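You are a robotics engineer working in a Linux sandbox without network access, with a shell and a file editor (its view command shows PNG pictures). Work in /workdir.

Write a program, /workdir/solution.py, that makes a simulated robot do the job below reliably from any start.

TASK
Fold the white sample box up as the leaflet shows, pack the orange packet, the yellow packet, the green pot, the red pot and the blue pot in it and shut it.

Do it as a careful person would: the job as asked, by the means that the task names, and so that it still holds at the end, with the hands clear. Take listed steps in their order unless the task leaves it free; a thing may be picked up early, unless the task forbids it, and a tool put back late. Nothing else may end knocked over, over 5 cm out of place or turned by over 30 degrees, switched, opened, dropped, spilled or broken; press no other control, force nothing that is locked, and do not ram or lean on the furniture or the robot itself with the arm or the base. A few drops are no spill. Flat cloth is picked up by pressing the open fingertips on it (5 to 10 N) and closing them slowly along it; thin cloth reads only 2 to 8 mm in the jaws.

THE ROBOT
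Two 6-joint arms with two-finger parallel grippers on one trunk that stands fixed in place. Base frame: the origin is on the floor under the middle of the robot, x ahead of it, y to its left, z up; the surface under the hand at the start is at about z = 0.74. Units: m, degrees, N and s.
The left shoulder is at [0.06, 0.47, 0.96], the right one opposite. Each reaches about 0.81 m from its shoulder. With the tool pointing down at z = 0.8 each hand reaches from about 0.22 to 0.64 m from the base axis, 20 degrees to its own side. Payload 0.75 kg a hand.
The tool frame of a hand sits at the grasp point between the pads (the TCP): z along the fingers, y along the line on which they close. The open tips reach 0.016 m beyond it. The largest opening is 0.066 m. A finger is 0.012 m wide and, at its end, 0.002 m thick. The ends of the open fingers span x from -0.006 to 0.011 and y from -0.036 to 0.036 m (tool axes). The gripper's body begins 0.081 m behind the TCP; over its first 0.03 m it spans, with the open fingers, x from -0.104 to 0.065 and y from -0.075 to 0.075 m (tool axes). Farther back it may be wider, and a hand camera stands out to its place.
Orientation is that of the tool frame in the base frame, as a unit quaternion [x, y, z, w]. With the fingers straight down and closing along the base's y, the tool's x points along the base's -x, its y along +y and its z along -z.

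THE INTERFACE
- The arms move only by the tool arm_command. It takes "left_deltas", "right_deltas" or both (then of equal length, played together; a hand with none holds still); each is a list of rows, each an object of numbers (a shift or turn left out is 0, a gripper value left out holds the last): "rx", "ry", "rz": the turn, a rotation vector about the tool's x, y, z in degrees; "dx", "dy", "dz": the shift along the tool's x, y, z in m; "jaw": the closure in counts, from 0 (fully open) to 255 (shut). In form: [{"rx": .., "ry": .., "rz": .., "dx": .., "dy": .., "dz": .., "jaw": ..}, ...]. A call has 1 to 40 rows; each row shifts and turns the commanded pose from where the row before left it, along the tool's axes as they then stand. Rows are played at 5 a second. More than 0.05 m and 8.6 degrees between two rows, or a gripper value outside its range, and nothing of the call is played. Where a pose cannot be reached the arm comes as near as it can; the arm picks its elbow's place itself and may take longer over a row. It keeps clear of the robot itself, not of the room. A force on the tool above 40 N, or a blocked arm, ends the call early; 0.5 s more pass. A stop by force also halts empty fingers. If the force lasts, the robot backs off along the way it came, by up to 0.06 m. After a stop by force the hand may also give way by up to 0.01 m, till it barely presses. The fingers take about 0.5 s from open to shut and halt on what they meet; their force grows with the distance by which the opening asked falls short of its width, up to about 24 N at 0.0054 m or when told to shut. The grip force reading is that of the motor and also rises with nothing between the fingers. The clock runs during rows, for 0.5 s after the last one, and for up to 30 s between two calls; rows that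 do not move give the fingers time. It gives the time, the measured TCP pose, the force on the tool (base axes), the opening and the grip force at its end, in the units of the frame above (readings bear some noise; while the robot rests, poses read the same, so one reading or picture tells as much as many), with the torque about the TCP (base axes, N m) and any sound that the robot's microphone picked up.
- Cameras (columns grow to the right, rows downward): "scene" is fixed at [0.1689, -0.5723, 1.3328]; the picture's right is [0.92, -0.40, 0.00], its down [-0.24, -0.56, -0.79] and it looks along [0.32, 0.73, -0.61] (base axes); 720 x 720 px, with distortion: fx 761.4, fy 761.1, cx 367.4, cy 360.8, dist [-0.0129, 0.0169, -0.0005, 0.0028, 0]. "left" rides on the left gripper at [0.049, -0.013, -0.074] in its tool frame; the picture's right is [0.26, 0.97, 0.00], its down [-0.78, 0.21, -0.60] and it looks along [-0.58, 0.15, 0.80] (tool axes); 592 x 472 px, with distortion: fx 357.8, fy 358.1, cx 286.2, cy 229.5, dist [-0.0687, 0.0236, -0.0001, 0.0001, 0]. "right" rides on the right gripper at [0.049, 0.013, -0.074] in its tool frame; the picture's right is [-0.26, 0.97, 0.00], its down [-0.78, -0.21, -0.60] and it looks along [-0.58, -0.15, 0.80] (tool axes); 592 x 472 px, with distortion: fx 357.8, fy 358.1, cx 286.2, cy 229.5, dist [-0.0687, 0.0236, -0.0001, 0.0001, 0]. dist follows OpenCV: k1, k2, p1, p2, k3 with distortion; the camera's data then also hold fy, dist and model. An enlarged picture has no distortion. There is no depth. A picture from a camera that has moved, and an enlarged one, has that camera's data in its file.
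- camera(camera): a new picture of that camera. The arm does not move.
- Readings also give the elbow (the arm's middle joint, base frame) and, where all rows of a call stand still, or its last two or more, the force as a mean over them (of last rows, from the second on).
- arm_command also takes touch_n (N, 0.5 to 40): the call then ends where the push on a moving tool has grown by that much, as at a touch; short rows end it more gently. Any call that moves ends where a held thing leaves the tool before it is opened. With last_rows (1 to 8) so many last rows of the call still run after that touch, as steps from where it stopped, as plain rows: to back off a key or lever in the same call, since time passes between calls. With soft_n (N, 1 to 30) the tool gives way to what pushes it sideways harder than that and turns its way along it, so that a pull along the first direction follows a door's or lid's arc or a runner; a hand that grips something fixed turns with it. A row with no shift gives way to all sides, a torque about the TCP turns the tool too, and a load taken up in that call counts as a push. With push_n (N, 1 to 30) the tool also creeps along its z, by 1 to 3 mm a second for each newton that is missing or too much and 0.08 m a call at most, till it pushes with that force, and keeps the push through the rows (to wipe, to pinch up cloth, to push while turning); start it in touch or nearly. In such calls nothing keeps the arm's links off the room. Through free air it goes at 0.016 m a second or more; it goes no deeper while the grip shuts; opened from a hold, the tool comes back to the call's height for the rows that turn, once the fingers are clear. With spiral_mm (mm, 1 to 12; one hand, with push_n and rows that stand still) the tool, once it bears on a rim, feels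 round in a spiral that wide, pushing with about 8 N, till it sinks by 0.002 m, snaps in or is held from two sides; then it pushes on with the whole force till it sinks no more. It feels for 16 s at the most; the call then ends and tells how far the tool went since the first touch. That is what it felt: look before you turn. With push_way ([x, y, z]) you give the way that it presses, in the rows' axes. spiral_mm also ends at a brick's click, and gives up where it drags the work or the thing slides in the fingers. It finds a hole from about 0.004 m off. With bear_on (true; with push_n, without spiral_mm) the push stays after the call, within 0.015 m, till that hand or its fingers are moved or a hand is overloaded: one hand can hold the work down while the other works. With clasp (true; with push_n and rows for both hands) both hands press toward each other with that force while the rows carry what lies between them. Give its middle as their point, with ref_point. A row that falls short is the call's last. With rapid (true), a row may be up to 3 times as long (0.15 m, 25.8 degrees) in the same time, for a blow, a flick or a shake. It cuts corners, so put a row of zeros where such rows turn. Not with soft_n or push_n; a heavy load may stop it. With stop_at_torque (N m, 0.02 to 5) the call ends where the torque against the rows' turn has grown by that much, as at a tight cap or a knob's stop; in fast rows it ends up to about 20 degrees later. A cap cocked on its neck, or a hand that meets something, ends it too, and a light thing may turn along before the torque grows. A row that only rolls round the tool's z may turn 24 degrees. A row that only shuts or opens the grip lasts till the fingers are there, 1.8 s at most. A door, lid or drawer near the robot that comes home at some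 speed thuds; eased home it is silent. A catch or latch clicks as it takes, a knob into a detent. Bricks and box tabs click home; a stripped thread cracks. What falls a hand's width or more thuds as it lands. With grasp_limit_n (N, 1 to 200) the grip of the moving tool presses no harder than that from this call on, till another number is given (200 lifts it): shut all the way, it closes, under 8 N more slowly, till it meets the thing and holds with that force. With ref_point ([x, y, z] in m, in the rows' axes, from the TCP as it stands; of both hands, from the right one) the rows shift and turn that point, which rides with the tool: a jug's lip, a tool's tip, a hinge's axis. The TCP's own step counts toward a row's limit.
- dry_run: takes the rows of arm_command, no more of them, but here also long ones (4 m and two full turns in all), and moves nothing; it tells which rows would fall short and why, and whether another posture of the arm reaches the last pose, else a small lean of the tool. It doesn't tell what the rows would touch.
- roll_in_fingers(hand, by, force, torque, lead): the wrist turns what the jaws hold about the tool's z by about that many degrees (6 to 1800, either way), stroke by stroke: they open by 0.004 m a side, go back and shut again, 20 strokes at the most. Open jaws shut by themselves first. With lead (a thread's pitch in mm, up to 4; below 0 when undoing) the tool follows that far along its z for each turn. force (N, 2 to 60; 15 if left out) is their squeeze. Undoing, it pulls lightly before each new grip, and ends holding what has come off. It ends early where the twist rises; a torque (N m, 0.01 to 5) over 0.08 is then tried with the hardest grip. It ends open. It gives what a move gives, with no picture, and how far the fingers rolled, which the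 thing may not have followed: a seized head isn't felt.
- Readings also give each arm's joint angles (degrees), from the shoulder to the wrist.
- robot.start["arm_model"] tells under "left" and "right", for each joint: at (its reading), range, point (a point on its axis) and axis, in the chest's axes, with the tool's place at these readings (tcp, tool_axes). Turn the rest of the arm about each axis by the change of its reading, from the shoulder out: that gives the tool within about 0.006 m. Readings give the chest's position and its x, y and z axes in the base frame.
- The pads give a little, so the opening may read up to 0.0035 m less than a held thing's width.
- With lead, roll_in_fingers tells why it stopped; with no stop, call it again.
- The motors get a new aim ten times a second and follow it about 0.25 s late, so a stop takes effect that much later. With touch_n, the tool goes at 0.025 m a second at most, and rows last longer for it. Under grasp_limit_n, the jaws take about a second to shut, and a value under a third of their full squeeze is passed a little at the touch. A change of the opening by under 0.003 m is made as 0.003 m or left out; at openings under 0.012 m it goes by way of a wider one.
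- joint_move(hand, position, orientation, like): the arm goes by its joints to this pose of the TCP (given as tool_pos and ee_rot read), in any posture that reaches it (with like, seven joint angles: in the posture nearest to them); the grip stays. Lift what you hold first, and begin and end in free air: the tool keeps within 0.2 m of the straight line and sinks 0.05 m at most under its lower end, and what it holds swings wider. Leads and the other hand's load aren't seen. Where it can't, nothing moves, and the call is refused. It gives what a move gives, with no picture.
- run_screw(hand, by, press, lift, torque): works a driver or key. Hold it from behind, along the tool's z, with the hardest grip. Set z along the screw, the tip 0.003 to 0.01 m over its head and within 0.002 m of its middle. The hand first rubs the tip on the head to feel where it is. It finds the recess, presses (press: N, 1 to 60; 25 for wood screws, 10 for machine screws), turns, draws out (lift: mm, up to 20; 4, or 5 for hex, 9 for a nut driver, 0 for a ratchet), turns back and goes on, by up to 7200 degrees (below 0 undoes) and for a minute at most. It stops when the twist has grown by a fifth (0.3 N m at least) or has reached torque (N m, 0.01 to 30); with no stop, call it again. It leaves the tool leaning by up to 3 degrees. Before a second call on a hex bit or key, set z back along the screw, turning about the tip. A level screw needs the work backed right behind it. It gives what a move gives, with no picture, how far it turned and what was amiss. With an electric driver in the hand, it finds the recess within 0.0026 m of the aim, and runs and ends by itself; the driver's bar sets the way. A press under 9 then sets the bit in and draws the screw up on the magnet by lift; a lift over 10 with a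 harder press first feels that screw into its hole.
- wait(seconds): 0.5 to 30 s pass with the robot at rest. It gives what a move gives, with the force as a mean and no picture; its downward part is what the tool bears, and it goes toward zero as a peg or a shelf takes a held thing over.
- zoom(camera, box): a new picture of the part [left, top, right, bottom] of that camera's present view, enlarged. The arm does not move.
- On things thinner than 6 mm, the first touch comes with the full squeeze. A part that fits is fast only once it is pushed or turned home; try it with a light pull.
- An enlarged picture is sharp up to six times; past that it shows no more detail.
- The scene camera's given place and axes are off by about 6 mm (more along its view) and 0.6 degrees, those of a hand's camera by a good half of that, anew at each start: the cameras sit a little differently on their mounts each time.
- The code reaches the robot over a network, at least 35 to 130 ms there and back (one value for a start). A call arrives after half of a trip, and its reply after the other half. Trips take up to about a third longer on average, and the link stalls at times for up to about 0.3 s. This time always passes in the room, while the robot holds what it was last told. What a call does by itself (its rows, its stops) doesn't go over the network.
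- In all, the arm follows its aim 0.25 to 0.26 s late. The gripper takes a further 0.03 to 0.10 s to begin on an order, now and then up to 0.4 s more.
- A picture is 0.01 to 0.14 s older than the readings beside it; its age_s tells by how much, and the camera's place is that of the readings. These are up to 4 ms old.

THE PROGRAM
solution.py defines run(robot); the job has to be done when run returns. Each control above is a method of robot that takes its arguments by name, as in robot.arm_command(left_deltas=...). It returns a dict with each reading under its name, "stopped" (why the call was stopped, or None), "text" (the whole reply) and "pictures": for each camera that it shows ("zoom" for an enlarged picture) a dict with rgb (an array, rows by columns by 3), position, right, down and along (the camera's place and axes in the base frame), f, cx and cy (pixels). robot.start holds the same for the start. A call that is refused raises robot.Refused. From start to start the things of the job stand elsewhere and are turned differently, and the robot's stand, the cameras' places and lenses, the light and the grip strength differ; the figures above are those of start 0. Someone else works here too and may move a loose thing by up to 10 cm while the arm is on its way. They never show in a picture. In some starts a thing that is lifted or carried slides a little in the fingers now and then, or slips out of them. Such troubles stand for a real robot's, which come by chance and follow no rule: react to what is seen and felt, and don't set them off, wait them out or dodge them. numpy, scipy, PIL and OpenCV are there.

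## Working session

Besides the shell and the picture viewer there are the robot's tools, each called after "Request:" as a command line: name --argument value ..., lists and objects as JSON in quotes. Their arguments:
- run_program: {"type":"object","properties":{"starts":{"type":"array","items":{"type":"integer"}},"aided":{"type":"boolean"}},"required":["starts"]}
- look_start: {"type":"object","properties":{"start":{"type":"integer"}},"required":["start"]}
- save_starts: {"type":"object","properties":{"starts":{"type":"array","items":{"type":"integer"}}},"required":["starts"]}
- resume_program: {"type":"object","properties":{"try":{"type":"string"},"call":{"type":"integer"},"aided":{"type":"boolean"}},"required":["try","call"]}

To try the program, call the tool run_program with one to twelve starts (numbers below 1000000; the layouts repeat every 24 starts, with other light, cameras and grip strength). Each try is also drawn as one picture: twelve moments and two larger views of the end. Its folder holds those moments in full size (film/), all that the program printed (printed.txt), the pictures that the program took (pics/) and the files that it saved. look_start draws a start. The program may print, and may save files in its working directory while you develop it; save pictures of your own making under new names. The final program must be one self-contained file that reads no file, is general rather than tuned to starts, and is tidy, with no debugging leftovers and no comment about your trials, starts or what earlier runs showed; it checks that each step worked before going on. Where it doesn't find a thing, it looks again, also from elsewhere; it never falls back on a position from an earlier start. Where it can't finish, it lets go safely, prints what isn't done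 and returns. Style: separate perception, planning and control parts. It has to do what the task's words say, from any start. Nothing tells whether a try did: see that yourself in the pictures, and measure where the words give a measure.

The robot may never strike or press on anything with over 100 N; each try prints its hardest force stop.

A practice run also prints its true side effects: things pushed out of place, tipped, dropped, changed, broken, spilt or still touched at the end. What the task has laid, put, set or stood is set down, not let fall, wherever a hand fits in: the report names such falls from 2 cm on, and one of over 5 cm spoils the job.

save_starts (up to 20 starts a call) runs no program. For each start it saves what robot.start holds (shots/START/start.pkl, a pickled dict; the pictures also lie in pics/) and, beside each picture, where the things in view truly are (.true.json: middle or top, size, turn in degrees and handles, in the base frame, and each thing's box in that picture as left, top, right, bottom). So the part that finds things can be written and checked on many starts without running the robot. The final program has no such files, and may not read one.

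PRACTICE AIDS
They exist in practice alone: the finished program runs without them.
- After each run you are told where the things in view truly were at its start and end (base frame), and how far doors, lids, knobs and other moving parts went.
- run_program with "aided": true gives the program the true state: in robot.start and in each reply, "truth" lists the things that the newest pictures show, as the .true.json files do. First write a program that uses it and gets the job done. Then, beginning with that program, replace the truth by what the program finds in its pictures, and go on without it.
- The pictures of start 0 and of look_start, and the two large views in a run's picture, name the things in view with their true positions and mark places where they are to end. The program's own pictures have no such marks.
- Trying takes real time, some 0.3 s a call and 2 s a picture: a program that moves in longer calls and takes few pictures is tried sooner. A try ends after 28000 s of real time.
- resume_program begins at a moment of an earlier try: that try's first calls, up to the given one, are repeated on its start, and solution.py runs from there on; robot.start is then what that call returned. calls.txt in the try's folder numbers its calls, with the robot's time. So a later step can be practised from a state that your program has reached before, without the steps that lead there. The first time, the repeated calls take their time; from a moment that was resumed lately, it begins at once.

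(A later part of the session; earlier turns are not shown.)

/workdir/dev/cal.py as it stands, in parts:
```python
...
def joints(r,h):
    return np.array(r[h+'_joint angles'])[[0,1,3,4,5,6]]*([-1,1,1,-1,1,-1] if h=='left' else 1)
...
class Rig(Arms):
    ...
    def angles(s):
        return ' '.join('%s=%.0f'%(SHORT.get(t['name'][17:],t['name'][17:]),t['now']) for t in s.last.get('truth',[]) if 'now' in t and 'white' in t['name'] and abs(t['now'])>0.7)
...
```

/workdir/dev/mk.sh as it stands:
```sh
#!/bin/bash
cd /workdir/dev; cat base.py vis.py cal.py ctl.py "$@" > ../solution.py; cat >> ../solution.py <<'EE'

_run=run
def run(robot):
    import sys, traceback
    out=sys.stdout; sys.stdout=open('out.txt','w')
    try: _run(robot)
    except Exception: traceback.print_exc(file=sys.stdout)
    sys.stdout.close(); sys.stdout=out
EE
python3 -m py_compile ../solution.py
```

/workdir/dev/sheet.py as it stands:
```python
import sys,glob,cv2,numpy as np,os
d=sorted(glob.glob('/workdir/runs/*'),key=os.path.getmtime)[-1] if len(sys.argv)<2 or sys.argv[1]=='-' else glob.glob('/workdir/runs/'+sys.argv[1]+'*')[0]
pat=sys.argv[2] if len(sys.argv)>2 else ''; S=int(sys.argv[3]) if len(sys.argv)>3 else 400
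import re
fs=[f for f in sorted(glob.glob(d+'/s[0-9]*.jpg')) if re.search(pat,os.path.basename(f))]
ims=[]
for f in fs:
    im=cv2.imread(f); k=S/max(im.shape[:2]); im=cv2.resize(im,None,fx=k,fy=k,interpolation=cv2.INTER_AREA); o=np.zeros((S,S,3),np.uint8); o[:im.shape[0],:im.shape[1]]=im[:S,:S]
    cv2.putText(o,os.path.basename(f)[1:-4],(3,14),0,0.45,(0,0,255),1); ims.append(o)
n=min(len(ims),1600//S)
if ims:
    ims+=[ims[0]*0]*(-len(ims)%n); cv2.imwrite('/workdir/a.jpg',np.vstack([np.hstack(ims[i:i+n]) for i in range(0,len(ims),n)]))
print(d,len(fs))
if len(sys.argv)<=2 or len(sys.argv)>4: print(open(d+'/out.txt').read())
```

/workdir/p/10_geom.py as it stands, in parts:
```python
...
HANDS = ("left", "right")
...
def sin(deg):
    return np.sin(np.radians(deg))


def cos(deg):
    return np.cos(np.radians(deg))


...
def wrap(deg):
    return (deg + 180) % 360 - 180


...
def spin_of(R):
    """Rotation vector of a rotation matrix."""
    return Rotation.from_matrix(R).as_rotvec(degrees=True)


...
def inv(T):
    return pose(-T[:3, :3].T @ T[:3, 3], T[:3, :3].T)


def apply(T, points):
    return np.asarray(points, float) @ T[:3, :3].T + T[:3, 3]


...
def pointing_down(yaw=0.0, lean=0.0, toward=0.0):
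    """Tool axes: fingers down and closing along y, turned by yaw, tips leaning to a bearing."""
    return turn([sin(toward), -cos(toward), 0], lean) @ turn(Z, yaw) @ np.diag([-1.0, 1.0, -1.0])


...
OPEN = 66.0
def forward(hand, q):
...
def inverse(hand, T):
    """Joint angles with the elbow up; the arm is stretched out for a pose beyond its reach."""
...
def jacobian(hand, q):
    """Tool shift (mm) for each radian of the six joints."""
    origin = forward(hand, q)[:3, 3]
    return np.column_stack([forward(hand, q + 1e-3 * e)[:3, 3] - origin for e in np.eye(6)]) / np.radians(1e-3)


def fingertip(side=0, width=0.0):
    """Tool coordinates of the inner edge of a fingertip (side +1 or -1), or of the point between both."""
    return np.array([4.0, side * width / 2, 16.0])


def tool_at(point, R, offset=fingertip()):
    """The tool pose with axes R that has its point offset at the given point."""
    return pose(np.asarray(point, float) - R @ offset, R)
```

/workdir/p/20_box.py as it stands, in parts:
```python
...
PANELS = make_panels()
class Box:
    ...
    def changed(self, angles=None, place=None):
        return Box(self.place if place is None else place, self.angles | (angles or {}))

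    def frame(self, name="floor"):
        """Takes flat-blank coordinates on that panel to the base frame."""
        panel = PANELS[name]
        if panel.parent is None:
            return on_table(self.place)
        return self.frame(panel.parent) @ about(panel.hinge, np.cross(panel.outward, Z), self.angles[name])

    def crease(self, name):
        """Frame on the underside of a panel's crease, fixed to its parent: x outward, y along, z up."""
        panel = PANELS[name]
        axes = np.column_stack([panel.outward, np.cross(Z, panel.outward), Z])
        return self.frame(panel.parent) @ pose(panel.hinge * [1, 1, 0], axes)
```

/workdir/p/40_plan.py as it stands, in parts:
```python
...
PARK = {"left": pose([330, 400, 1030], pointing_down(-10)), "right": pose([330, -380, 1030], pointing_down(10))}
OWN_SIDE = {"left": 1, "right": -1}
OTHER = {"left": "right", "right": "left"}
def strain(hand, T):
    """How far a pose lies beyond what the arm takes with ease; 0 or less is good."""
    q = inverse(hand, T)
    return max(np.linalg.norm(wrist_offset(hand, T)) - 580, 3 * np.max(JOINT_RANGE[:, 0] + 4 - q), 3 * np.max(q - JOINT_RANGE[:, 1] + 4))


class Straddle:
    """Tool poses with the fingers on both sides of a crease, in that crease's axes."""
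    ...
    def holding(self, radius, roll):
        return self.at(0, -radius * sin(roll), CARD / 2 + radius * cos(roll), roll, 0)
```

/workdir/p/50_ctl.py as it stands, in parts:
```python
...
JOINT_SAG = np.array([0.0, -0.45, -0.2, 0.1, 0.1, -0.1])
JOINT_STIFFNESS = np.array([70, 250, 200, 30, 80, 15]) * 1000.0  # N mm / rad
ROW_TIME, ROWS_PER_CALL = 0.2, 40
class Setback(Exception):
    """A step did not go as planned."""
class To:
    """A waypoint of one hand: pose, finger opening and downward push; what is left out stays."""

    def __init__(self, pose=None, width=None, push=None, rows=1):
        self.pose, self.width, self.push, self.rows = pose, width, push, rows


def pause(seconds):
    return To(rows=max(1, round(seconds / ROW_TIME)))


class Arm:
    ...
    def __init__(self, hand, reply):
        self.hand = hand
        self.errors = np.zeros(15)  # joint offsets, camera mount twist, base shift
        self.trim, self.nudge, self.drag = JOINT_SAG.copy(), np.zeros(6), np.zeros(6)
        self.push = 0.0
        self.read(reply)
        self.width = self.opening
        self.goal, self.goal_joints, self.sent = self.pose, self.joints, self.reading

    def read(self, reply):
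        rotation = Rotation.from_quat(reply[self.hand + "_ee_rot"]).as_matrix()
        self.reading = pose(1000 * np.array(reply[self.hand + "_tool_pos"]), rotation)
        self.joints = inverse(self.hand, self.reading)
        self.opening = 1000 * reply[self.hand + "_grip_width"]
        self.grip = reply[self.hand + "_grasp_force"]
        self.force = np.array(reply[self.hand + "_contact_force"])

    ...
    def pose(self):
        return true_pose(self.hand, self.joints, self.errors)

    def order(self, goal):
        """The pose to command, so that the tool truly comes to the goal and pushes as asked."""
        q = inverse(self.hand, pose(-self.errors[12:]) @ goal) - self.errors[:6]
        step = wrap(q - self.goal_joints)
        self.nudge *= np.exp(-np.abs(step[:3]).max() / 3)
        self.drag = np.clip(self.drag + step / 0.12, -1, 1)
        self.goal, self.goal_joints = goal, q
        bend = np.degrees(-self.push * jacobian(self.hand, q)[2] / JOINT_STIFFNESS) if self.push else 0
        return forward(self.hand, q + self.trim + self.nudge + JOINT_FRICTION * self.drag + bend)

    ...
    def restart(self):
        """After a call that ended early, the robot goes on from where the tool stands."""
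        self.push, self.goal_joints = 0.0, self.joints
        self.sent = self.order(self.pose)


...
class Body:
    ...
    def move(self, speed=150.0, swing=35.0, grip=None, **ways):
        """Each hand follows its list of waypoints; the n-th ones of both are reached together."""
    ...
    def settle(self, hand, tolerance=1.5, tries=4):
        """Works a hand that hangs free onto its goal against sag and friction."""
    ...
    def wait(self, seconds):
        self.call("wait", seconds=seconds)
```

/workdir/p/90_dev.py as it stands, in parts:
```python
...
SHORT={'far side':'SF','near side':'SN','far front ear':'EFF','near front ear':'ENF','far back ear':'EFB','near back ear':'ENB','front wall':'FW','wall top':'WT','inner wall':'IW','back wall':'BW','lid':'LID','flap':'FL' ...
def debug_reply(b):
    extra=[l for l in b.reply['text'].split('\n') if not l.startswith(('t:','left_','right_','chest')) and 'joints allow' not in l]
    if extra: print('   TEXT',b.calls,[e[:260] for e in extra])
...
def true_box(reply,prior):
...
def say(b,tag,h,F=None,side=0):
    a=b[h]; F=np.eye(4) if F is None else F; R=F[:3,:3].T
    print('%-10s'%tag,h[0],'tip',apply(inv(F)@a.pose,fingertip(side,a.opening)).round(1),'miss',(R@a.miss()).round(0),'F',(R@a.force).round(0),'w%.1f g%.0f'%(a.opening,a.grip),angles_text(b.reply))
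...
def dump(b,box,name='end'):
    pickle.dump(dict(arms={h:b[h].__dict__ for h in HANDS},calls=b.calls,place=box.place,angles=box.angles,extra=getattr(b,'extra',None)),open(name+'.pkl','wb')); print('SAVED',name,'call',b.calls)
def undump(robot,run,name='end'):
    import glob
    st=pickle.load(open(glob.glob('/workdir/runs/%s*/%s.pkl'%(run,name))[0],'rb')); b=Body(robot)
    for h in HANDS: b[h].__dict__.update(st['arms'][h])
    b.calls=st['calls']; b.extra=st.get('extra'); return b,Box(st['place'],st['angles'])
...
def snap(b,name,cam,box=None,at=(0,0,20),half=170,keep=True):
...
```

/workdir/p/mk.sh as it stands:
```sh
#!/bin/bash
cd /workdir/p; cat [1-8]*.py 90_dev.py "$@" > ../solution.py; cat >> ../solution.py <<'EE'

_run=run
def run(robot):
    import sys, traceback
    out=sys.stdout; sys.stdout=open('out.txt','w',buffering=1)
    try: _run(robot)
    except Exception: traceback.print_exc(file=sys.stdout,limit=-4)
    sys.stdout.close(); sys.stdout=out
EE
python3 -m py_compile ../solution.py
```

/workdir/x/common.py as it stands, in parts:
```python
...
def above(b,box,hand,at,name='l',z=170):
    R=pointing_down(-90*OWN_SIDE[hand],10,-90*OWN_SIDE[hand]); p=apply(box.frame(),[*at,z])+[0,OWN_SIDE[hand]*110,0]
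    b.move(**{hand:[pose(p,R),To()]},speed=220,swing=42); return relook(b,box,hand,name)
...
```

Request:
resume_program --try "022_start6" --call 41 --aided true

```text
start 6: the program ran to its end; ended at 91 s after 21 calls; force stops 1, the hardest at 44 N; side effects: sample box front is still touched; picture: runs/023_start6/film.png
truly, at the start (base frame, m): white sample box middle [0.389, 0.011, 0.741], turned -177.0 degrees; orange packet middle [0.598, -0.048, 0.75], turned -99.0 degrees; white sample box inside top [0.389, 0.01, 0.743], turned -177.0 degrees; yellow packet middle [0.607, -0.196, 0.75], turned -97.0 degrees; green pot middle [0.554, 0.194, 0.75], turned -89.0 degrees; red pot middle [0.6, 0.108, 0.75], turned -102.0 degrees; blue pot middle [0.596, 0.031, 0.75], turned -80.0 degrees; white sample box wall top middle [0.382, 0.144, 0.741], turned to -0.0 degrees (shut 90.0, open 0.0); white sample box inner wall middle [0.38, 0.171, 0.741], turned to 0.0 degrees (shut 90.0, open 0.0); white sample box front wall middle [0.383, 0.117, 0.741], turned to -0.0 degrees (shut 90.0, open 0.0); white sample box right front ear middle [0.258, 0.112, 0.741], turned to -0.0 degrees (shut 90.0, open 0.0); white sample box back wall middle [0.395, -0.094, 0.741], turned to -0.0 degrees (shut 90.0, open 0.0); white sample box right back ear middle [0.27, -0.101, 0.741], turned to 0.0 degrees (shut 90.0, open 0.0); white sample box lid middle [0.401, -0.195, 0.741], turned to 0.0 degrees (shut 90.0, open 0.0); white sample box right lid wing middle [0.286, -0.204, 0.741], turned to 0.0 degrees (shut 90.0, open 0.0); white sample box right side middle [0.264, 0.004, 0.741], turned to 0.0 degrees (shut 90.0, open 0.0)
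truly, at the end (base frame, m): white sample box middle [0.376, 0.082, 0.742], turned -177.0 degrees; orange packet middle [0.598, -0.048, 0.75], turned -99.0 degrees; white sample box inside top [0.376, 0.08, 0.743], turned -177.0 degrees; yellow packet middle [0.607, -0.196, 0.75], turned -97.0 degrees; green pot middle [0.554, 0.194, 0.75], turned -89.0 degrees; red pot middle [0.6, 0.108, 0.75], turned -102.0 degrees; blue pot middle [0.596, 0.031, 0.75], turned -80.0 degrees; white sample box inner wall middle [0.368, 0.241, 0.742], turned to 0.0 degrees (shut 90.0, open 0.0); white sample box wall top middle [0.369, 0.215, 0.742], turned to 0.4 degrees (shut 90.0, open 0.0); white sample box front wall middle [0.37, 0.187, 0.741], turned to -0.0 degrees (shut 90.0, open 0.0); white sample box left front ear middle [0.496, 0.195, 0.742], turned to 0.2 degrees (shut 90.0, open 0.0); white sample box right front ear middle [0.245, 0.182, 0.742], turned to 0.0 degrees (shut 90.0, open 0.0); white sample box left side middle [0.501, 0.088, 0.742], turned to 0.2 degrees (shut 90.0, open 0.0); white sample box right side middle [0.25, 0.075, 0.742], turned to 0.0 degrees (shut 90.0, open 0.0); white sample box back wall middle [0.381, -0.024, 0.742], turned to -0.0 degrees (shut 90.0, open 0.0); white sample box left back ear middle [0.507, -0.017, 0.742], turned to 0.0 degrees (shut 90.0, open 0.0)
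truly, parts that move: white sample box wall top turns from 90 (shut) to 0 (open) degrees: -0 at the start, -0 to 0.4 on the way, 0.4 at the end; white sample box inner wall turns from 90 (shut) to 0 (open) degrees: 0 at the start, 0 to 0 on the way, 0 at the end; white sample box front wall turns from 90 (shut) to 0 (open) degrees: -0 at the start, -0 to 0.2 on the way, -0 at the end; white sample box right front ear turns from 90 (shut) to 0 (open) degrees: -0 at the start, -0 to -0 on the way, 0 at the end; white sample box back wall turns from 90 (shut) to 0 (open) degrees: -0 at the start, -0 to -0 on the way, -0 at the end; white sample box right back ear turns from 90 (shut) to 0 (open) degrees: 0 at the start, 0 to 0 on the way, 0 at the end; white sample box lid turns from 90 (shut) to 0 (open) degrees: 0 at the start, 0 to 0 on the way, 0 at the end; white sample box right lid wing turns from 90 (shut) to 0 (open) degrees: 0 at the start, 0 to 0.1 on the way, 0.1 at the end
```

```bash
cd /workdir; python3 dev/sheet.py
```

```text
/workdir/runs/023_start6 2
far side strain [2, -65]
pin        l tip [-10.5  34.8   3.2] miss [-0.  0. -0.] F [-1. -1. 32.] w65.1 g0  @384,80,2,1
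pinch      l tip [-5.6 36.8  3. ] miss [-4. -2. -0.] F [11. -8. 19.] w56.7 g8  @384,81,1,2
roll8      l tip [-5.9 39.   3.1] miss [-4. -4.  0.] F [ 9. -7. 18.] w52.8 g7 SF=12 @381,81,1,3
roll22     l tip [-6.9 40.1  3.4] miss [-3. -6.  1.] F [ 8. -7. 18.] w47.1 g0  @379,81,1,3
roll38     l tip [-7.6 40.5  3.8] miss [-3. -6.  1.] F [ 8. -6. 16.] w41.7 g0  @379,81,1,3
roll46     l tip [-7.4 41.1  3.9] miss [-2. -6.  2.] F [ 0.  1. 26.] w32.7 g0  @379,82,2,3
away       l tip [-8.7 35.2 69.5] miss [-3. -0.  0.] F [-5.  4.  0.] w65.7 g0  @376,82,2,3
inner wall strain [-110, -38]
pin        l tip [-12.7  -1.1   2.5] miss [0. 1. 0.] F [ 2.  2. 36.] w65.7 g0  @376,82,2,3
   TEXT 62 ['stops so far: 1, the hardest at 44 N', 'stopped in row 2 (left hand): the force on the tool passed its limit at 44 N (the readings are from after the stop); the commanded pose is now the measured one']
Traceback (most recent call last):
  File "solution.py", line 496, in run
    edge_pass(b,'left',box,'inner wall',0,0,push=28); box=above(b,box,'left',(0,0))
    ~~~~~~~~~^^^^^^^^^^^^^^^^^^^^^^^^^^^^^^^^^^^^^^^
  File "solution.py", line 486, in edge_pass
    mv(To(S.at(-1,inner,3,r0,k),k-6,rows=3),To()); tell('pinch')
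    ~~^^^^^^^^^^^^^^^^^^^^^^^^^^^^^^^^^^^^^^^^^^^
  File "solution.py", line 479, in <lambda>
    mv=lambda *way,**k: b.move(**{hand:list(way)},**k)
                        ~~~~~~^^^^^^^^^^^^^^^^^^^^^^^^
  File "solution.py", line 387, in move
    raise Setback(reply["stopped"] or "a pose was out of reach")
<run_path>.Setback: stopped in row 2 (left hand): the force on the tool passed its limit at 44 N (the readings are from after the stop); the commanded pose is now the measured one
```

```bash
cd /workdir/p; python3 - <<'E'
s=open('50_ctl.py').read()
s=s.replace('''    """A waypoint of one hand: pose, finger opening and downward push; what is left out stays."""

    def __init__(self, pose=None, width=None, push=None, rows=1):
        self.pose, self.width, self.push, self.rows = pose, width, push, rows
''','''    """A waypoint of one hand: pose, finger opening and push (a number pushes down); what is left out stays."""

    def __init__(self, pose=None, width=None, push=None, rows=1):
        self.pose, self.width, self.rows = pose, width, rows
        self.push = -push * Z if np.isscalar(push) else push
''')
s=s.replace("        self.push = 0.0\n","        self.push = np.zeros(3)\n")
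s=s.replace("bend = np.degrees(-self.push * jacobian(self.hand, q)[2] / JOINT_STIFFNESS) if self.push else 0","bend = np.degrees(self.push @ jacobian(self.hand, q) / JOINT_STIFFNESS) if self.push.any() else 0")
s=s.replace("self.push, self.goal_joints = 0.0, self.joints","self.push, self.goal_joints = np.zeros(3), self.joints")
open('50_ctl.py','w').write(s)
s=open('90_dev.py').read()
s=s.replace("def debug_reply(b):\n","""LOG=open('joints.txt','w',buffering=1)
def debug_reply(b):
    for h in HANDS:
        a=b[h]
        if not b.reply['stopped']: LOG.write(' '.join('%.4f'%v for v in np.r_[OWN_SIDE[h],a.joints,inverse(h,a.sent),a.force,b.reply[h+'_wrist_torque']])+'\\n')
""")
open('90_dev.py','w').write(s)
E
cat >> ../x/common.py <<'E'
def edge_test(b,hand,box,name,along,lean,push=20,side=9,limit=12,r0=-3,gap=5,steps=((0,3),(6,),(9,),(12,),(16,),(20,),(25,),(30,),(38,),(46,))):
    a=b[hand]; d=PANELS[name].depth; w=min(OPEN,d+20); S=Straddle(hand,box.crease(name),along,lean); C=S.crease
    mv=lambda *way,**k: b.move(**{hand:list(way)},**k)
    tell=lambda t,f=-1: say(b,t,hand,C,f*S.outer)
    inner=d+gap-w; k=w-gap
    print(name,'push',push,side,limit)
    mv(To(S.at(-1,inner,75,r0,w),w),speed=220,swing=42,grip=200); mv(S.at(-1,inner,12,r0,w),To()); b.settle(hand)
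    mv(S.at(-1,inner,3,r0,w),To(push=3,rows=2),To(S.at(-1,inner-gap-2,3,r0,w),push=C[:3,:3]@[-2,0,-3]),To(),speed=25); tell('edge',1)
    inner-=gap
    mv(To(S.at(-1,inner,3,-2.3,w),push=C[:3,:3]@[-side,0,-push],rows=4),To(width=0),pause(.6),grip=limit); tell('pinch')
    for rolls in steps:
        k=a.opening
        mv(*[S.at(-1,inner,3,r,k) for r in rolls],swing=20); tell('roll%d'%rolls[-1])
        if a.grip<3 or a.opening<d-5: break
    b.wait(2); a.width=a.opening; r=rolls[-1]
    mv(To(S.at(-1,inner,3,r,OPEN),OPEN,push=10,rows=2),To(S.at(-1,inner,15,r,OPEN),push=0,rows=2),S.at(-1,inner,70,10,OPEN),grip=200); tell('away')
E
cat > ../x/e2.py <<'E'
def run(robot):
    b,box=undump(robot,'022','drag')
    for h in HANDS: b[h].push=np.zeros(3)
    for h,name,at,kw in (('left','far side',(60,0),{}),('left','inner wall',(0,100),dict(side=0)),('right','far wing',(0,-200),dict(side=6,limit=15)),('right','near wing',(0,-200),dict(side=12,limit=15)),('right','flap',(0,-200),{})):
        if name=='far wing': b.move(left=[PARK['left']],speed=220)
        box=above(b,box,h,at)
        try: edge_test(b,h,box,name,35 if name=='far side' else 0,0,**kw)
        except Setback as e:
            print('SETBACK',str(e)[:80]); b.move(**{h:[To(pose([0,0,60])@b[h].goal,OPEN)]})
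    dump(b,box)
E
./mk.sh ../x/common.py ../x/e2.py
```

```text
(no output)
```

Request:
resume_program --try "022_start6" --call 41 --aided true

```text
start 6: the program ran to its end; ended at 201 s after 86 calls; force stops 1, the hardest at 49 N; side effects: none; picture: runs/024_start6/film.png
truly, at the start (base frame, m): white sample box middle [0.389, 0.011, 0.741], turned -177.0 degrees; orange packet middle [0.598, -0.048, 0.75], turned -99.0 degrees; white sample box inside top [0.389, 0.01, 0.743], turned -177.0 degrees; yellow packet middle [0.607, -0.196, 0.75], turned -97.0 degrees; green pot middle [0.554, 0.194, 0.75], turned -89.0 degrees; red pot middle [0.6, 0.108, 0.75], turned -102.0 degrees; blue pot middle [0.596, 0.031, 0.75], turned -80.0 degrees; white sample box wall top middle [0.382, 0.144, 0.741], turned to -0.0 degrees (shut 90.0, open 0.0); white sample box inner wall middle [0.38, 0.171, 0.741], turned to 0.0 degrees (shut 90.0, open 0.0); white sample box front wall middle [0.383, 0.117, 0.741], turned to -0.0 degrees (shut 90.0, open 0.0); white sample box right front ear middle [0.258, 0.112, 0.741], turned to -0.0 degrees (shut 90.0, open 0.0); white sample box back wall middle [0.395, -0.094, 0.741], turned to -0.0 degrees (shut 90.0, open 0.0); white sample box right back ear middle [0.27, -0.101, 0.741], turned to 0.0 degrees (shut 90.0, open 0.0); white sample box lid middle [0.401, -0.195, 0.741], turned to 0.0 degrees (shut 90.0, open 0.0); white sample box right lid wing middle [0.286, -0.204, 0.741], turned to 0.0 degrees (shut 90.0, open 0.0); white sample box right side middle [0.264, 0.004, 0.741], turned to 0.0 degrees (shut 90.0, open 0.0)
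truly, at the end (base frame, m): white sample box middle [0.364, 0.076, 0.742], turned 179.0 degrees; orange packet middle [0.598, -0.048, 0.75], turned -99.0 degrees; white sample box inside top [0.364, 0.075, 0.743], turned 179.0 degrees; yellow packet middle [0.607, -0.196, 0.75], turned -97.0 degrees; green pot middle [0.554, 0.194, 0.75], turned -89.0 degrees; red pot middle [0.6, 0.108, 0.75], turned -102.0 degrees; blue pot middle [0.596, 0.031, 0.75], turned -80.0 degrees; white sample box lid flap middle [0.361, -0.223, 0.752], turned to 30.6 degrees (shut 90.0, open 0.0); white sample box lid middle [0.362, -0.13, 0.742], turned to -0.0 degrees (shut 90.0, open 0.0); white sample box right lid wing middle [0.247, -0.132, 0.742], turned to 0.1 degrees (shut 90.0, open 0.0); white sample box left lid wing middle [0.477, -0.134, 0.745], turned to 11.0 degrees (shut 90.0, open 0.0); white sample box back wall middle [0.363, -0.029, 0.742], turned to 0.0 degrees (shut 90.0, open 0.0); white sample box left back ear middle [0.486, -0.03, 0.752], turned to 0.0 degrees (shut 90.0, open 0.0); white sample box right back ear middle [0.238, -0.028, 0.742], turned to 0.5 degrees (shut 90.0, open 0.0); upright grey clip middle [0.425, -0.41, 0.753], turned -90.0 degrees; upright grey clip middle [0.425, -0.446, 0.753], turned -90.0 degrees
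truly, parts that move: white sample box wall top turns from 90 (shut) to 0 (open) degrees: -0 at the start, -0 to 24.5 on the way, 6.3 at the end; white sample box inner wall turns from 90 (shut) to 0 (open) degrees: 0 at the start, -1.2 to 14.5 on the way, -1.2 at the end; white sample box front wall turns from 90 (shut) to 0 (open) degrees: -0 at the start, -0.1 to 0.1 on the way, -0 at the end; white sample box right front ear turns from 90 (shut) to 0 (open) degrees: -0 at the start, -0 to 0.1 on the way, 0.1 at the end; white sample box back wall turns from 90 (shut) to 0 (open) degrees: -0 at the start, -0.1 to 0.1 on the way, 0 at the end; white sample box right back ear turns from 90 (shut) to 0 (open) degrees: 0 at the start, 0 to 0.5 on the way, 0.5 at the end; white sample box lid turns from 90 (shut) to 0 (open) degrees: 0 at the start, 0 to 0.1 on the way, -0 at the end; white sample box right lid wing turns from 90 (shut) to 0 (open) degrees: 0 at the start, 0 to 0.1 on the way, 0.1 at the end
```

```bash
cd /workdir; python3 dev/sheet.py; cat > x/stiff.py <<'E'
import sys,glob,os; exec(open('/workdir/p/10_geom.py').read())
np.set_printoptions(suppress=True,linewidth=200,precision=2)
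D=np.vstack([np.loadtxt(f) for f in glob.glob('/workdir/runs/*/joints.txt') if os.path.getsize(f)]); D=np.unique(D.round(2),axis=0); E=[];T=[]
for r in D:
    h='left' if r[0]>0 else 'right'; q=r[1:7]; R=forward(h,q)[:3,:3]
    Jw=np.column_stack([spin_of(forward(h,q+0.01*e)[:3,:3]@R.T)/0.01 for e in np.eye(6)])
    T.append(-(r[13:16]@jacobian(h,q)/1000+r[16:19]@Jw)); E.append(np.radians(wrap(r[7:13]-q)))
E=np.array(E);T=np.array(T)
for j in range(6):
    A=np.c_[E[:,j],np.ones(len(E))]; c=np.linalg.lstsq(A,T[:,j],rcond=None)[0]; print(j,len(E),c,'res %.2f'%(A@c-T[:,j]).std(),'range %.1f'%T[:,j].std())
E
python3 x/stiff.py
```

```text
/workdir/runs/024_start6 5
far side push 20 9 12
edge       l tip [50.4 36.4  0.4] miss [-4. -1. -1.] F [ 8. -5.  3.] w66.0 g0  @383,80,2,2
pinch      l tip [-15.7  36.7   3.1] miss [ 0. -2.  0.] F [14. -4. 22.] w61.5 g10  @379,80,1,2
roll3      l tip [-20.9  37.1   3.1] miss [ 4. -2.  1.] F [13. -3. 23.] w59.7 g9 SF=5 @373,79,1,3
roll6      l tip [-21.5  37.2   3.1] miss [ 3. -3.  1.] F [ 7.  2. 20.] w59.7 g10 SF=9 @372,79,1,3
roll9      l tip [-21.9  37.4   3.1] miss [ 4. -3.  1.] F [12. -1. 24.] w59.4 g10 SF=13 @372,79,1,3
roll12     l tip [-21.9  37.4   3.3] miss [ 4. -3.  0.] F [12. -2. 23.] w59.1 g10 SF=16 @372,79,1,3
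roll16     l tip [-22.   37.4   3.3] miss [ 4. -3.  0.] F [11. -1. 24.] w58.8 g10 SF=21 @372,79,1,3
roll20     l tip [-22.   37.4   3.3] miss [ 4. -3.  0.] F [ 9.  1. 26.] w58.2 g10 SF=26 @372,79,1,3
roll25     l tip [-21.9  37.4   3.2] miss [ 4. -2.  0.] F [10. -1. 24.] w57.3 g10 SF=33 @372,79,1,3
roll30     l tip [-21.5  37.5   3.5] miss [ 4. -3.  0.] F [10. -1. 24.] w55.8 g9 SF=39 @371,79,1,3
roll38     l tip [-20.3  37.4   4. ] miss [ 3. -3.  0.] F [10. -3. 21.] w53.1 g9 SF=48 @371,79,1,3
roll46     l tip [-18.9  37.2   4.2] miss [ 2. -2.  0.] F [ 8. -0. 26.] w50.1 g9 SF=55 @370,79,1,3
away       l tip [-14.9  35.   71.7] miss [-3.  0. -2.] F [-3.  4.  0.] w66.0 g0 SF=26 @368,85,2,2
inner wall push 20 0 12
edge       l tip [42.2  1.1  0.2] miss [ 3. -1. -0.] F [3. 3. 2.] w66.0 g0 SF=26 @368,79,2,2
pinch      l tip [-23.4   0.8   2.7] miss [ 5. -1. -0.] F [-2.  1. 20.] w65.4 g9 SF=26 @368,79,2,2
roll3      l tip [-23.3   1.1   2.9] miss [ 5. -1. -0.] F [-1.  1. 19.] w65.1 g10 IW=3 WT=4 SF=26 @368,79,2,2
roll6      l tip [-23.5   0.8   3.1] miss [ 5. -1. -0.] F [-2.  0. 19.] w65.1 g10 IW=5 WT=6 SF=26 @368,79,2,2
roll9      l tip [-23.4   0.9   2.6] miss [ 5. -1.  0.] F [-2.  3. 19.] w64.8 g10 IW=7 WT=8 SF=26 @368,79,2,2
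roll12     l tip [-23.3   0.9   2.9] miss [ 5. -1.  0.] F [ 1.  3. 20.] w64.2 g10 IW=9 WT=10 SF=26 @368,79,2,2
roll16     l tip [-23.3   0.9   2.8] miss [ 4. -1.  0.] F [ 0.  2. 20.] w63.9 g10 IW=12 WT=12 SF=26 @368,79,2,2
roll20     l tip [-23.5   1.1   3. ] miss [ 5. -1.  0.] F [ 1.  2. 20.] w63.3 g10 IW=14 WT=15 SF=26 @368,79,2,2
roll25     l tip [-22.6   0.8   3.3] miss [ 4. -1.  0.] F [ 1.  2. 22.] w61.8 g10 IW=14 WT=21 SF=26 @368,79,2,2
roll30     l tip [-17.3   0.7   3.5] miss [ 1. -1.  1.] F [ 6.  4. 22.] w56.4 g8 IW=14 WT=24 SF=26 @368,79,2,2
roll38     l tip [-14.6   1.2   3.3] miss [ 3. -1.  6.] F [ 0.  1. 16.] w37.5 g0 WT=6 SF=26 @368,80,2,2
away       l tip [-19.5  -1.6  69.3] miss [1. 1. 0.] F [-3. -4. -2.] w66.0 g0 WT=6 SF=26 @371,75,2,2
far wing push 20 6 15
edge       r tip [39.  -2.5  0.9] miss [-1.  3. -1.] F [9. 5. 2.] w60.6 g2 SF=26 @368,73,2,1
pinch      r tip [-23.   -2.8   3.9] miss [ 3.  3. -1.] F [ 8.  2. 20.] w59.7 g16 SF=26 @367,73,2,1
roll3      r tip [-24.7  -2.9   3.8] miss [ 5.  3. -0.] F [10.  3. 20.] w59.4 g15 WF=8 SF=26 @367,73,2,0
roll6      r tip [-25.3  -3.1   3.9] miss [ 5.  3. -0.] F [12.  5. 20.] w59.1 g14 WF=12 SF=26 @366,73,2,0
roll9      r tip [-25.3  -3.1   4.2] miss [ 5.  3. -1.] F [11.  3. 20.] w58.8 g13 WF=16 SF=26 @366,73,2,0
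roll12     r tip [-25.4  -2.9   4.4] miss [ 5.  3. -1.] F [10.  3. 22.] w58.5 g16 WF=21 SF=26 @366,73,2,0
roll16     r tip [-25.4  -2.8   4.3] miss [ 5.  3. -1.] F [10.  3. 23.] w57.9 g13 WF=27 SF=26 @366,73,2,0
roll20     r tip [-22.4  -3.1   4.8] miss [ 5.  3. -0.] F [ 7.  3. 20.] w51.6 g9 WF=27 SF=26 @365,74,2,0
roll25     r tip [-20.8  -2.2   4.7] miss [19.  2.  7.] F [-3. -3. 19.] w10.8 g0 WF=11 SF=26 @366,74,2,0
away       r tip [-20.   -2.2  69.9] miss [ 1.  2. -0.] F [-4. -4.  0.] w65.4 g0 WF=11 SF=26 @363,74,2,0
near wing push 20 12 15
   TEXT 103 ["right hand out of reach, approached as far as the arm can: row 1 (row 1: the arm would meet the robot's body; short by 0.004 m and 0.0 degrees)"]
SETBACK a pose was out of reach
flap push 20 9 12
edge       r tip [44.9 -1.7  0.7] miss [-7.  1. -1.] F [ 9. -5. 12.] w60.3 g3 WF=11 @363,74,2,0
pinch      r tip [-17.9  -0.3   3.8] miss [ 2.  1. -1.] F [11. -2. 24.] w51.9 g9 WF=11 @363,77,2,0
roll3      r tip [-20.9  -0.2   3.6] miss [ 1.  1. -0.] F [11. -3. 24.] w51.6 g10 FL=7 WF=11 @364,80,2,-1
roll6      r tip [-22.1   0.1   3.8] miss [ 2.  1. -0.] F [12. -3. 25.] w51.6 g10 FL=10 WF=11 @365,81,2,-1
roll9      r tip [-22.2  -0.    3.9] miss [ 2.  1. -0.] F [13. -3. 26.] w51.3 g9 FL=14 WF=11 @365,81,2,-1
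roll12     r tip [-22.6   0.2   4.1] miss [ 2.  0. -1.] F [13. -4. 29.] w51.0 g10 FL=18 WF=11 @365,81,2,-1
roll16     r tip [-22.6   0.1   4.3] miss [ 2.  0. -1.] F [14. -4. 28.] w50.7 g10 FL=24 WF=11 @365,81,2,-1
roll20     r tip [-22.6   0.3   4.4] miss [ 2.  0. -1.] F [15. -4. 29.] w50.1 g10 FL=29 WF=11 @365,81,2,-1
roll25     r tip [-22.9   0.2   4.7] miss [ 2.  0. -1.] F [12. -1. 28.] w49.5 g10 FL=35 WF=11 @365,81,2,-1
roll30     r tip [-22.9   0.1   4.8] miss [ 2.  0. -1.] F [13. -1. 29.] w48.6 g10 FL=41 WF=11 @365,81,2,-1
roll38     r tip [-22.9   0.4   5. ] miss [ 2.  0. -1.] F [11. -0. 31.] w47.1 g9 FL=51 WF=11 @365,81,2,-1
roll46     r tip [-23.    0.    5.6] miss [ 2.  0. -2.] F [12.  0. 33.] w45.0 g8 FL=61 WF=11 @365,81,2,-1
   TEXT 126 ['stops so far: 1, the hardest at 49 N', 'stopped in row 2 (right hand): the force on the tool passed its limit at 49 N (the readings are from after the stop); the commanded pose is now the measured one']
SETBACK stopped in row 2 (right hand): the force on the tool passed its limit at 49 N (t
   TEXT 127 ['stops so far: 1, the hardest at 49 N']
SAVED end call 127

0 152 [58.79 -0.25] res 0.46 range 1.3
1 152 [203.62   0.63] res 2.70 range 4.9
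2 152 [100.43   1.49] res 2.10 range 3.0
3 152 [49.58  0.09] res 0.39 range 0.7
4 152 [37.31 -0.17] res 1.15 range 1.2
5 152 [ 0.66 -0.01] res 0.04 range 0.0
```

```bash
cd /workdir/p; sed -i 's/np.array(\[70, 250, 200, 30, 80, 15\])/np.array([62, 250, 180, 45, 70, 15])/' 50_ctl.py
cat > ../x/common.py <<'E'
def relook(b,box,hand,name='l'):
    snap(b,name,hand,box); return true_box(b.reply,box)
def above(b,box,hand,at,name='l',z=170):
    R=pointing_down(-90*OWN_SIDE[hand],10,-90*OWN_SIDE[hand]); p=apply(box.frame(),[*at,z])+[0,OWN_SIDE[hand]*110,0]
    b.move(**{hand:[pose(p,R),To()]},speed=220,swing=42); return relook(b,box,hand,name)
def fold_flat(b,hand,box,name,along,lean,goal=None,hold=12,top=54):
    a=b[hand]; d=PANELS[name].depth; w=min(OPEN,d+20); S=Straddle(hand,box.crease(name),along,lean); C=S.crease
    mv=lambda *way,**k: b.move(**{hand:list(way)},**k)
    tell=lambda t,f=-1: say(b,t,hand,C,f*S.outer)
    where=lambda f: apply(inv(C)@a.pose,fingertip(f*S.outer,a.opening))
    gap=5; inner=d+gap-w; r0=-3; brace=C[:3,:3]@[-9,0,-19]
    print(name,'strain',[round(strain(hand,T)) for T in (S.at(1,d+6,0,-4,w),S.at(-1,-17,3,45,59),S.holding(22,top))])
    mv(To(S.at(-1,inner,75,r0,w),w),speed=220,swing=42,grip=200); mv(S.at(-1,inner,12,r0,w),To()); b.settle(hand)
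    mv(S.at(-1,inner,3,r0,w),To(push=3,rows=2),To(S.at(-1,inner-gap-2,3,r0,w),push=C[:3,:3]@[-2,0,-3]),To(),speed=25)
    inner-=gap
    mv(To(S.at(-1,inner,3,-2.3,w),push=brace,rows=4),To(width=0),pause(.6),grip=12); tell('pinch')
    for attempt in range(3):
        for rolls in ((3,9,16),(23,30),(38,45)):
            k=a.opening
            mv(*[S.at(-1,inner,3,r,k) for r in rolls],swing=20); tell('roll%d'%rolls[-1])
            if a.opening<18: break
        if a.opening<18:
            if attempt==0: raise Setback('slipped')
            break
        b.wait(4); k=a.width=a.opening
        mv(S.at(-1,inner,3,32,k+3),To(S.at(-1,inner,3,22,k+6),k+6,push=12),To(S.at(-1,inner,3,10,OPEN),OPEN),S.at(-1,inner,3,0,OPEN),swing=25,grip=200); tell('back')
        inner=where(-1)[0]
        mv(To(S.at(-1,inner,3,0,40),40,push=C[:3,:3]@[-4,0,-19]),To(),speed=20,grip=12); tell('close40')
        if a.opening<44:
            mv(To(S.at(-1,inner,3,5,14),14),To(),speed=20); tell('close14')
            if a.opening<18: break
        mv(To(width=0,push=brace)); inner=where(-1)[0]
    h=where(-1)[0]+8
    mv(To(S.at(0,h,7,5,14),14,push=0,rows=4),grip=200); tell('upright',0)
    mv(S.at(0,h,23,0,0),speed=40); mv(To(width=0),pause(.6),grip=20); tell('face',0)
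    if a.opening<1: raise Setback('missed')
    h=where(0)[0]; S.crease=C@pose([h,0,0])
    mv(*[S.holding(22,r) for r in np.linspace(0,top,7)],swing=25); tell('over',0)
    b.wait(hold); tell('held',0)
    mv(*[S.holding(22,r) for r in np.linspace(top,-5,7)])
    if goal is not None:
        S.crease=goal.crease(name); mv(S.holding(22,-5),To(),speed=60,swing=12); b.settle(hand); C=S.crease; tell('moved',0)
    mv(To(width=30,rows=2),S.holding(80,-5),grip=200); tell('away',0)
def pin(b,hand,box,at,lean=20,force=20,width=OPEN):
    R=pointing_down(box.place[2]-90*OWN_SIDE[hand],lean,box.place[2]-90*OWN_SIDE[hand]); P=lambda z:tool_at(apply(box.frame(),[*at,z]),R)
    print('pin strain',round(strain(hand,P(3))))
    b.move(**{hand:[To(P(90),width)]},speed=220,swing=42,grip=200); b.move(**{hand:[P(14),To()]}); b.settle(hand)
    b.move(**{hand:[P(4.5),To(push=force,rows=3)]},speed=30); say(b,'pin',hand,box.frame())
def unpin(b,hand):
    b.move(**{hand:[To(push=0,rows=2),pose([0,0,90])@b[hand].goal]})
def ear(b,hand,box,name,lean=10,r=42,z=24,top=140,hold=12,clear=11):
    a=b[hand]; mv=lambda *way,**k: b.move(**{hand:list(way)},**k)
    side=PANELS[name].parent; m=np.sign(PANELS[name].hinge[0]); e=PANELS[name].outward[1]; F=box.frame()
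    R=pointing_down(box.place[2]-90*OWN_SIDE[hand],lean,box.place[2]-90*OWN_SIDE[hand])
    def P(th,z=z,r=r,c=clear,u0=101.5):
        return tool_at(apply(F,[m*(u0-r*sin(th)+c*cos(th)),e*(78.2+r*cos(th)+c*sin(th)),z]),R)
    print(name,'strain',[round(strain(hand,P(t))) for t in (0,90,top)])
    out=48*cos(box.angles[side])+16
    mv(To(P(0,85,c=out),0),speed=220,swing=42,grip=200); mv(P(0,c=out),To()); b.settle(hand); say(b,'start',hand,F)
    for ths in ((0,15,30),(45,60),(75,90),(105,120),(130,top)):
        mv(*[P(t) for t in ths],speed=50); say(b,'th%d'%ths[-1],hand,F)
    snap(b,'ear',OTHER[hand],box)
    b.wait(hold); say(b,'held',hand,F)
    mv(*[P(t) for t in np.linspace(top,65,5)],P(65,85),speed=90); say(b,'away',hand,F)
E
cat > ../x/e3.py <<'E'
def run(robot):
    b,box=undump(robot,'022','drag')
    for h in HANDS: b[h].push=np.zeros(3)
    goal=box.changed(place=(395,70,0))
    box=above(b,box,'left',(60,0)); fold_flat(b,'left',box,'far side',45,0,goal)
    box=above(b,goal,'left',(-60,0)); dump(b,box,'far'); fold_flat(b,'left',box,'near side',-45,0,goal)
    box=above(b,goal,'left',(0,50)); dump(b,box,'sides')
    pin(b,'right',box,(0,-70))
    ear(b,'left',box,'far front ear'); box=above(b,box,'left',(0,100)); dump(b,box,'ear1')
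    ear(b,'left',box,'near front ear'); box=above(b,box,'left',(0,100)); dump(b,box)
E
./mk.sh ../x/common.py ../x/e3.py
```

```text
(no output)
```

Request:
resume_program --try "022_start6" --call 41 --aided true

```text
start 6: the program ran to its end; ended at 99 s after 21 calls; force stops 0; side effects: none; picture: runs/025_start6/film.png
truly, at the start (base frame, m): white sample box middle [0.389, 0.011, 0.741], turned -177.0 degrees; orange packet middle [0.598, -0.048, 0.75], turned -99.0 degrees; white sample box inside top [0.389, 0.01, 0.743], turned -177.0 degrees; yellow packet middle [0.607, -0.196, 0.75], turned -97.0 degrees; green pot middle [0.554, 0.194, 0.75], turned -89.0 degrees; red pot middle [0.6, 0.108, 0.75], turned -102.0 degrees; blue pot middle [0.596, 0.031, 0.75], turned -80.0 degrees; white sample box wall top middle [0.382, 0.144, 0.741], turned to -0.0 degrees (shut 90.0, open 0.0); white sample box inner wall middle [0.38, 0.171, 0.741], turned to 0.0 degrees (shut 90.0, open 0.0); white sample box front wall middle [0.383, 0.117, 0.741], turned to -0.0 degrees (shut 90.0, open 0.0); white sample box right front ear middle [0.258, 0.112, 0.741], turned to -0.0 degrees (shut 90.0, open 0.0); white sample box back wall middle [0.395, -0.094, 0.741], turned to -0.0 degrees (shut 90.0, open 0.0); white sample box right back ear middle [0.27, -0.101, 0.741], turned to 0.0 degrees (shut 90.0, open 0.0); white sample box lid middle [0.401, -0.195, 0.741], turned to 0.0 degrees (shut 90.0, open 0.0); white sample box right lid wing middle [0.286, -0.204, 0.741], turned to 0.0 degrees (shut 90.0, open 0.0); white sample box right side middle [0.264, 0.004, 0.741], turned to 0.0 degrees (shut 90.0, open 0.0)
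truly, at the end (base frame, m): white sample box middle [0.335, 0.076, 0.742], turned -176.0 degrees; orange packet middle [0.598, -0.048, 0.75], turned -99.0 degrees; white sample box inside top [0.335, 0.074, 0.743], turned -176.0 degrees; yellow packet middle [0.607, -0.196, 0.75], turned -97.0 degrees; green pot middle [0.554, 0.194, 0.75], turned -89.0 degrees; red pot middle [0.6, 0.108, 0.75], turned -102.0 degrees; blue pot middle [0.596, 0.031, 0.75], turned -80.0 degrees; white sample box left side middle [0.46, 0.083, 0.746], turned to 10.5 degrees (shut 90.0, open 0.0); white sample box left front ear middle [0.453, 0.191, 0.746], turned to 0.2 degrees (shut 90.0, open 0.0); white sample box left back ear middle [0.466, -0.022, 0.746], turned to 0.0 degrees (shut 90.0, open 0.0); white sample box front wall middle [0.328, 0.181, 0.742], turned to 0.7 degrees (shut 90.0, open 0.0); white sample box wall top middle [0.327, 0.209, 0.742], turned to 0.1 degrees (shut 90.0, open 0.0); white sample box inner wall middle [0.325, 0.236, 0.742], turned to 0.0 degrees (shut 90.0, open 0.0); white sample box back wall middle [0.341, -0.03, 0.742], turned to -0.0 degrees (shut 90.0, open 0.0); white sample box left lid wing middle [0.463, -0.126, 0.742], turned to 1.3 degrees (shut 90.0, open 0.0); white sample box right side middle [0.209, 0.068, 0.742], turned to 0.0 degrees (shut 90.0, open 0.0)
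truly, parts that move: white sample box wall top turns from 90 (shut) to 0 (open) degrees: -0 at the start, -0 to 0.1 on the way, 0.1 at the end; white sample box inner wall turns from 90 (shut) to 0 (open) degrees: 0 at the start, 0 to 0 on the way, 0 at the end; white sample box front wall turns from 90 (shut) to 0 (open) degrees: -0 at the start, -0 to 1.1 on the way, 0.7 at the end; white sample box right front ear turns from 90 (shut) to 0 (open) degrees: -0 at the start, -0 to -0 on the way, 0 at the end; white sample box back wall turns from 90 (shut) to 0 (open) degrees: -0 at the start, -0 to 1.5 on the way, -0 at the end; white sample box right back ear turns from 90 (shut) to 0 (open) degrees: 0 at the start, 0 to 0 on the way, 0 at the end; white sample box lid turns from 90 (shut) to 0 (open) degrees: 0 at the start, 0 to 0 on the way, 0 at the end; white sample box right lid wing turns from 90 (shut) to 0 (open) degrees: 0 at the start, 0 to 0 on the way, 0 at the end
```

```bash
cd /workdir; python3 dev/sheet.py
```

```text
/workdir/runs/025_start6 1
far side strain [-4, -68, -61]
pinch      l tip [-15.   48.    2.9] miss [ 4. -3.  0.] F [ 8.  1. 19.] w51.9 g10  @371,78,2,3
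roll16     l tip [-23.4  48.4   3.6] miss [ 7. -3.  1.] F [11. -2. 21.] w48.6 g10 SF=19 @361,77,1,4
roll30     l tip [-23.6  48.4   3.6] miss [ 6. -3. -0.] F [ 9.  0. 21.] w48.0 g10 SF=34 @361,77,1,4
roll45     l tip [-20.9  47.5   3.9] miss [ 4. -3.  0.] F [ 3.  2. 28.] w45.0 g10 SF=47 @361,77,1,4
back       l tip [-19.4  44.2   3. ] miss [2. 1. 0.] F [-2.  1. 15.] w66.0 g0 SF=5 BW=2 @352,77,11,2 tilt5
close40    l tip [-23.6  46.3   3.1] miss [ 4. -1.  0.] F [ 6. -2. 17.] w39.9 g0 SF=5 @348,77,10,3 tilt5
close14    l tip [-28.7  48.2   3.1] miss [ 5. -3. -0.] F [ 5. -0. 18.] w22.2 g0 SF=2 @342,79,5,3 tilt2
roll16     l tip [-36.4  48.4   3.1] miss [ 8. -3. -0.] F [ 9. -3. 19.] w0.0 g2 SF=2 WF=1 @336,77,5,4 tilt2
upright    l tip [-27.1  45.6   8.6] miss [-1. -0. -2.] F [-4.  4.  1.] w14.1 g0 SF=10 WF=1 @335,76,2,4
face       l tip [-27.1  44.4  25.4] miss [-1.  1. -2.] F [-3.  2.  0.] w0.9 g0 SF=10 WF=1 @335,76,2,4
Traceback (most recent call last):
  File "solution.py", line 556, in run
    try: _run(robot)
         ~~~~^^^^^^^
  File "solution.py", line 545, in run
    box=above(b,box,'left',(60,0)); fold_flat(b,'left',box,'far side',45,0,goal)
                                    ~~~~~~~~~^^^^^^^^^^^^^^^^^^^^^^^^^^^^^^^^^^^
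  File "solution.py", line 512, in fold_flat
    if a.opening<1: raise Setback('missed')
                    ^^^^^^^^^^^^^^^^^^^^^^^
<run_path>.Setback: missed
```

```bash
cd /workdir/p; python3 - <<'E'
s=open('../x/common.py').read()
s=s.replace("brace=C[:3,:3]@[-9,0,-19]","brace=C[:3,:3]@[-7.5,0,-19]")
s=s.replace("""    mv(To(S.at(-1,inner,3,-2.3,w),push=brace,rows=4),To(width=0),pause(.6),grip=12); tell('pinch')
    for attempt""","""    mv(To(S.at(-1,inner,3,-2.3,w),push=brace,rows=4),To()); tell('brace')
    for _ in range(4):
        mv(To(width=a.opening-4),To(),grip=12); tell('pinch')
        if a.grip>7: break
    for attempt""")
s=s.replace("mv(*[S.at(-1,inner,3,r,k) for r in rolls],swing=20); tell('roll%d'%rolls[-1])\n            if a.opening<18","a.width=k-5; mv(*[To(S.at(-1,inner,3,r,k),k-7) for r in rolls],swing=20); tell('roll%d'%rolls[-1])\n            if a.opening<18")
s=s.replace("mv(To(width=0,push=brace)); inner","mv(To(push=brace)); inner")
open('../x/common.py','w').write(s)
E
./mk.sh ../x/common.py ../x/e3.py
```

```text
(no output)
```

Request:
resume_program --try "022_start6" --call 41 --aided true

```text
start 6: the program ran to its end; ended at 126 s after 39 calls; force stops 0; side effects: none; picture: runs/026_start6/film.png
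truly, at the start (base frame, m): white sample box middle [0.389, 0.011, 0.741], turned -177.0 degrees; orange packet middle [0.598, -0.048, 0.75], turned -99.0 degrees; white sample box inside top [0.389, 0.01, 0.743], turned -177.0 degrees; yellow packet middle [0.607, -0.196, 0.75], turned -97.0 degrees; green pot middle [0.554, 0.194, 0.75], turned -89.0 degrees; red pot middle [0.6, 0.108, 0.75], turned -102.0 degrees; blue pot middle [0.596, 0.031, 0.75], turned -80.0 degrees; white sample box wall top middle [0.382, 0.144, 0.741], turned to -0.0 degrees (shut 90.0, open 0.0); white sample box inner wall middle [0.38, 0.171, 0.741], turned to 0.0 degrees (shut 90.0, open 0.0); white sample box front wall middle [0.383, 0.117, 0.741], turned to -0.0 degrees (shut 90.0, open 0.0); white sample box right front ear middle [0.258, 0.112, 0.741], turned to -0.0 degrees (shut 90.0, open 0.0); white sample box back wall middle [0.395, -0.094, 0.741], turned to -0.0 degrees (shut 90.0, open 0.0); white sample box right back ear middle [0.27, -0.101, 0.741], turned to 0.0 degrees (shut 90.0, open 0.0); white sample box lid middle [0.401, -0.195, 0.741], turned to 0.0 degrees (shut 90.0, open 0.0); white sample box right lid wing middle [0.286, -0.204, 0.741], turned to 0.0 degrees (shut 90.0, open 0.0); white sample box right side middle [0.264, 0.004, 0.741], turned to 0.0 degrees (shut 90.0, open 0.0)
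truly, at the end (base frame, m): white sample box middle [0.315, 0.08, 0.742], turned -174.0 degrees; orange packet middle [0.598, -0.048, 0.75], turned -99.0 degrees; white sample box inside top [0.315, 0.079, 0.743], turned -174.0 degrees; yellow packet middle [0.607, -0.196, 0.75], turned -97.0 degrees; green pot middle [0.554, 0.194, 0.75], turned -89.0 degrees; red pot middle [0.6, 0.108, 0.75], turned -102.0 degrees; blue pot middle [0.596, 0.031, 0.75], turned -80.0 degrees; white sample box left side middle [0.439, 0.094, 0.742], turned to -0.0 degrees (shut 90.0, open 0.0); white sample box left front ear middle [0.427, 0.201, 0.742], turned to 0.1 degrees (shut 90.0, open 0.0); white sample box left back ear middle [0.451, -0.01, 0.742], turned to 0.2 degrees (shut 90.0, open 0.0); white sample box front wall middle [0.303, 0.186, 0.742], turned to 0.0 degrees (shut 90.0, open 0.0); white sample box wall top middle [0.3, 0.213, 0.742], turned to 0.1 degrees (shut 90.0, open 0.0); white sample box back wall middle [0.326, -0.025, 0.742], turned to -0.0 degrees (shut 90.0, open 0.0); white sample box inner wall middle [0.297, 0.24, 0.742], turned to 0.0 degrees (shut 90.0, open 0.0); white sample box left lid wing middle [0.452, -0.115, 0.742], turned to 0.1 degrees (shut 90.0, open 0.0); white sample box right side middle [0.19, 0.067, 0.742], turned to 0.0 degrees (shut 90.0, open 0.0)
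truly, parts that move: white sample box wall top turns from 90 (shut) to 0 (open) degrees: -0 at the start, -0 to 0.1 on the way, 0.1 at the end; white sample box inner wall turns from 90 (shut) to 0 (open) degrees: 0 at the start, 0 to 0 on the way, 0 at the end; white sample box front wall turns from 90 (shut) to 0 (open) degrees: -0 at the start, -0 to 0.1 on the way, 0 at the end; white sample box right front ear turns from 90 (shut) to 0 (open) degrees: -0 at the start, -0 to -0 on the way, 0 at the end; white sample box back wall turns from 90 (shut) to 0 (open) degrees: -0 at the start, -0 to -0 on the way, -0 at the end; white sample box right back ear turns from 90 (shut) to 0 (open) degrees: 0 at the start, 0 to 0 on the way, 0 at the end; white sample box lid turns from 90 (shut) to 0 (open) degrees: 0 at the start, 0 to 0 on the way, -0 at the end; white sample box right lid wing turns from 90 (shut) to 0 (open) degrees: 0 at the start, 0 to 0 on the way, 0 at the end
```

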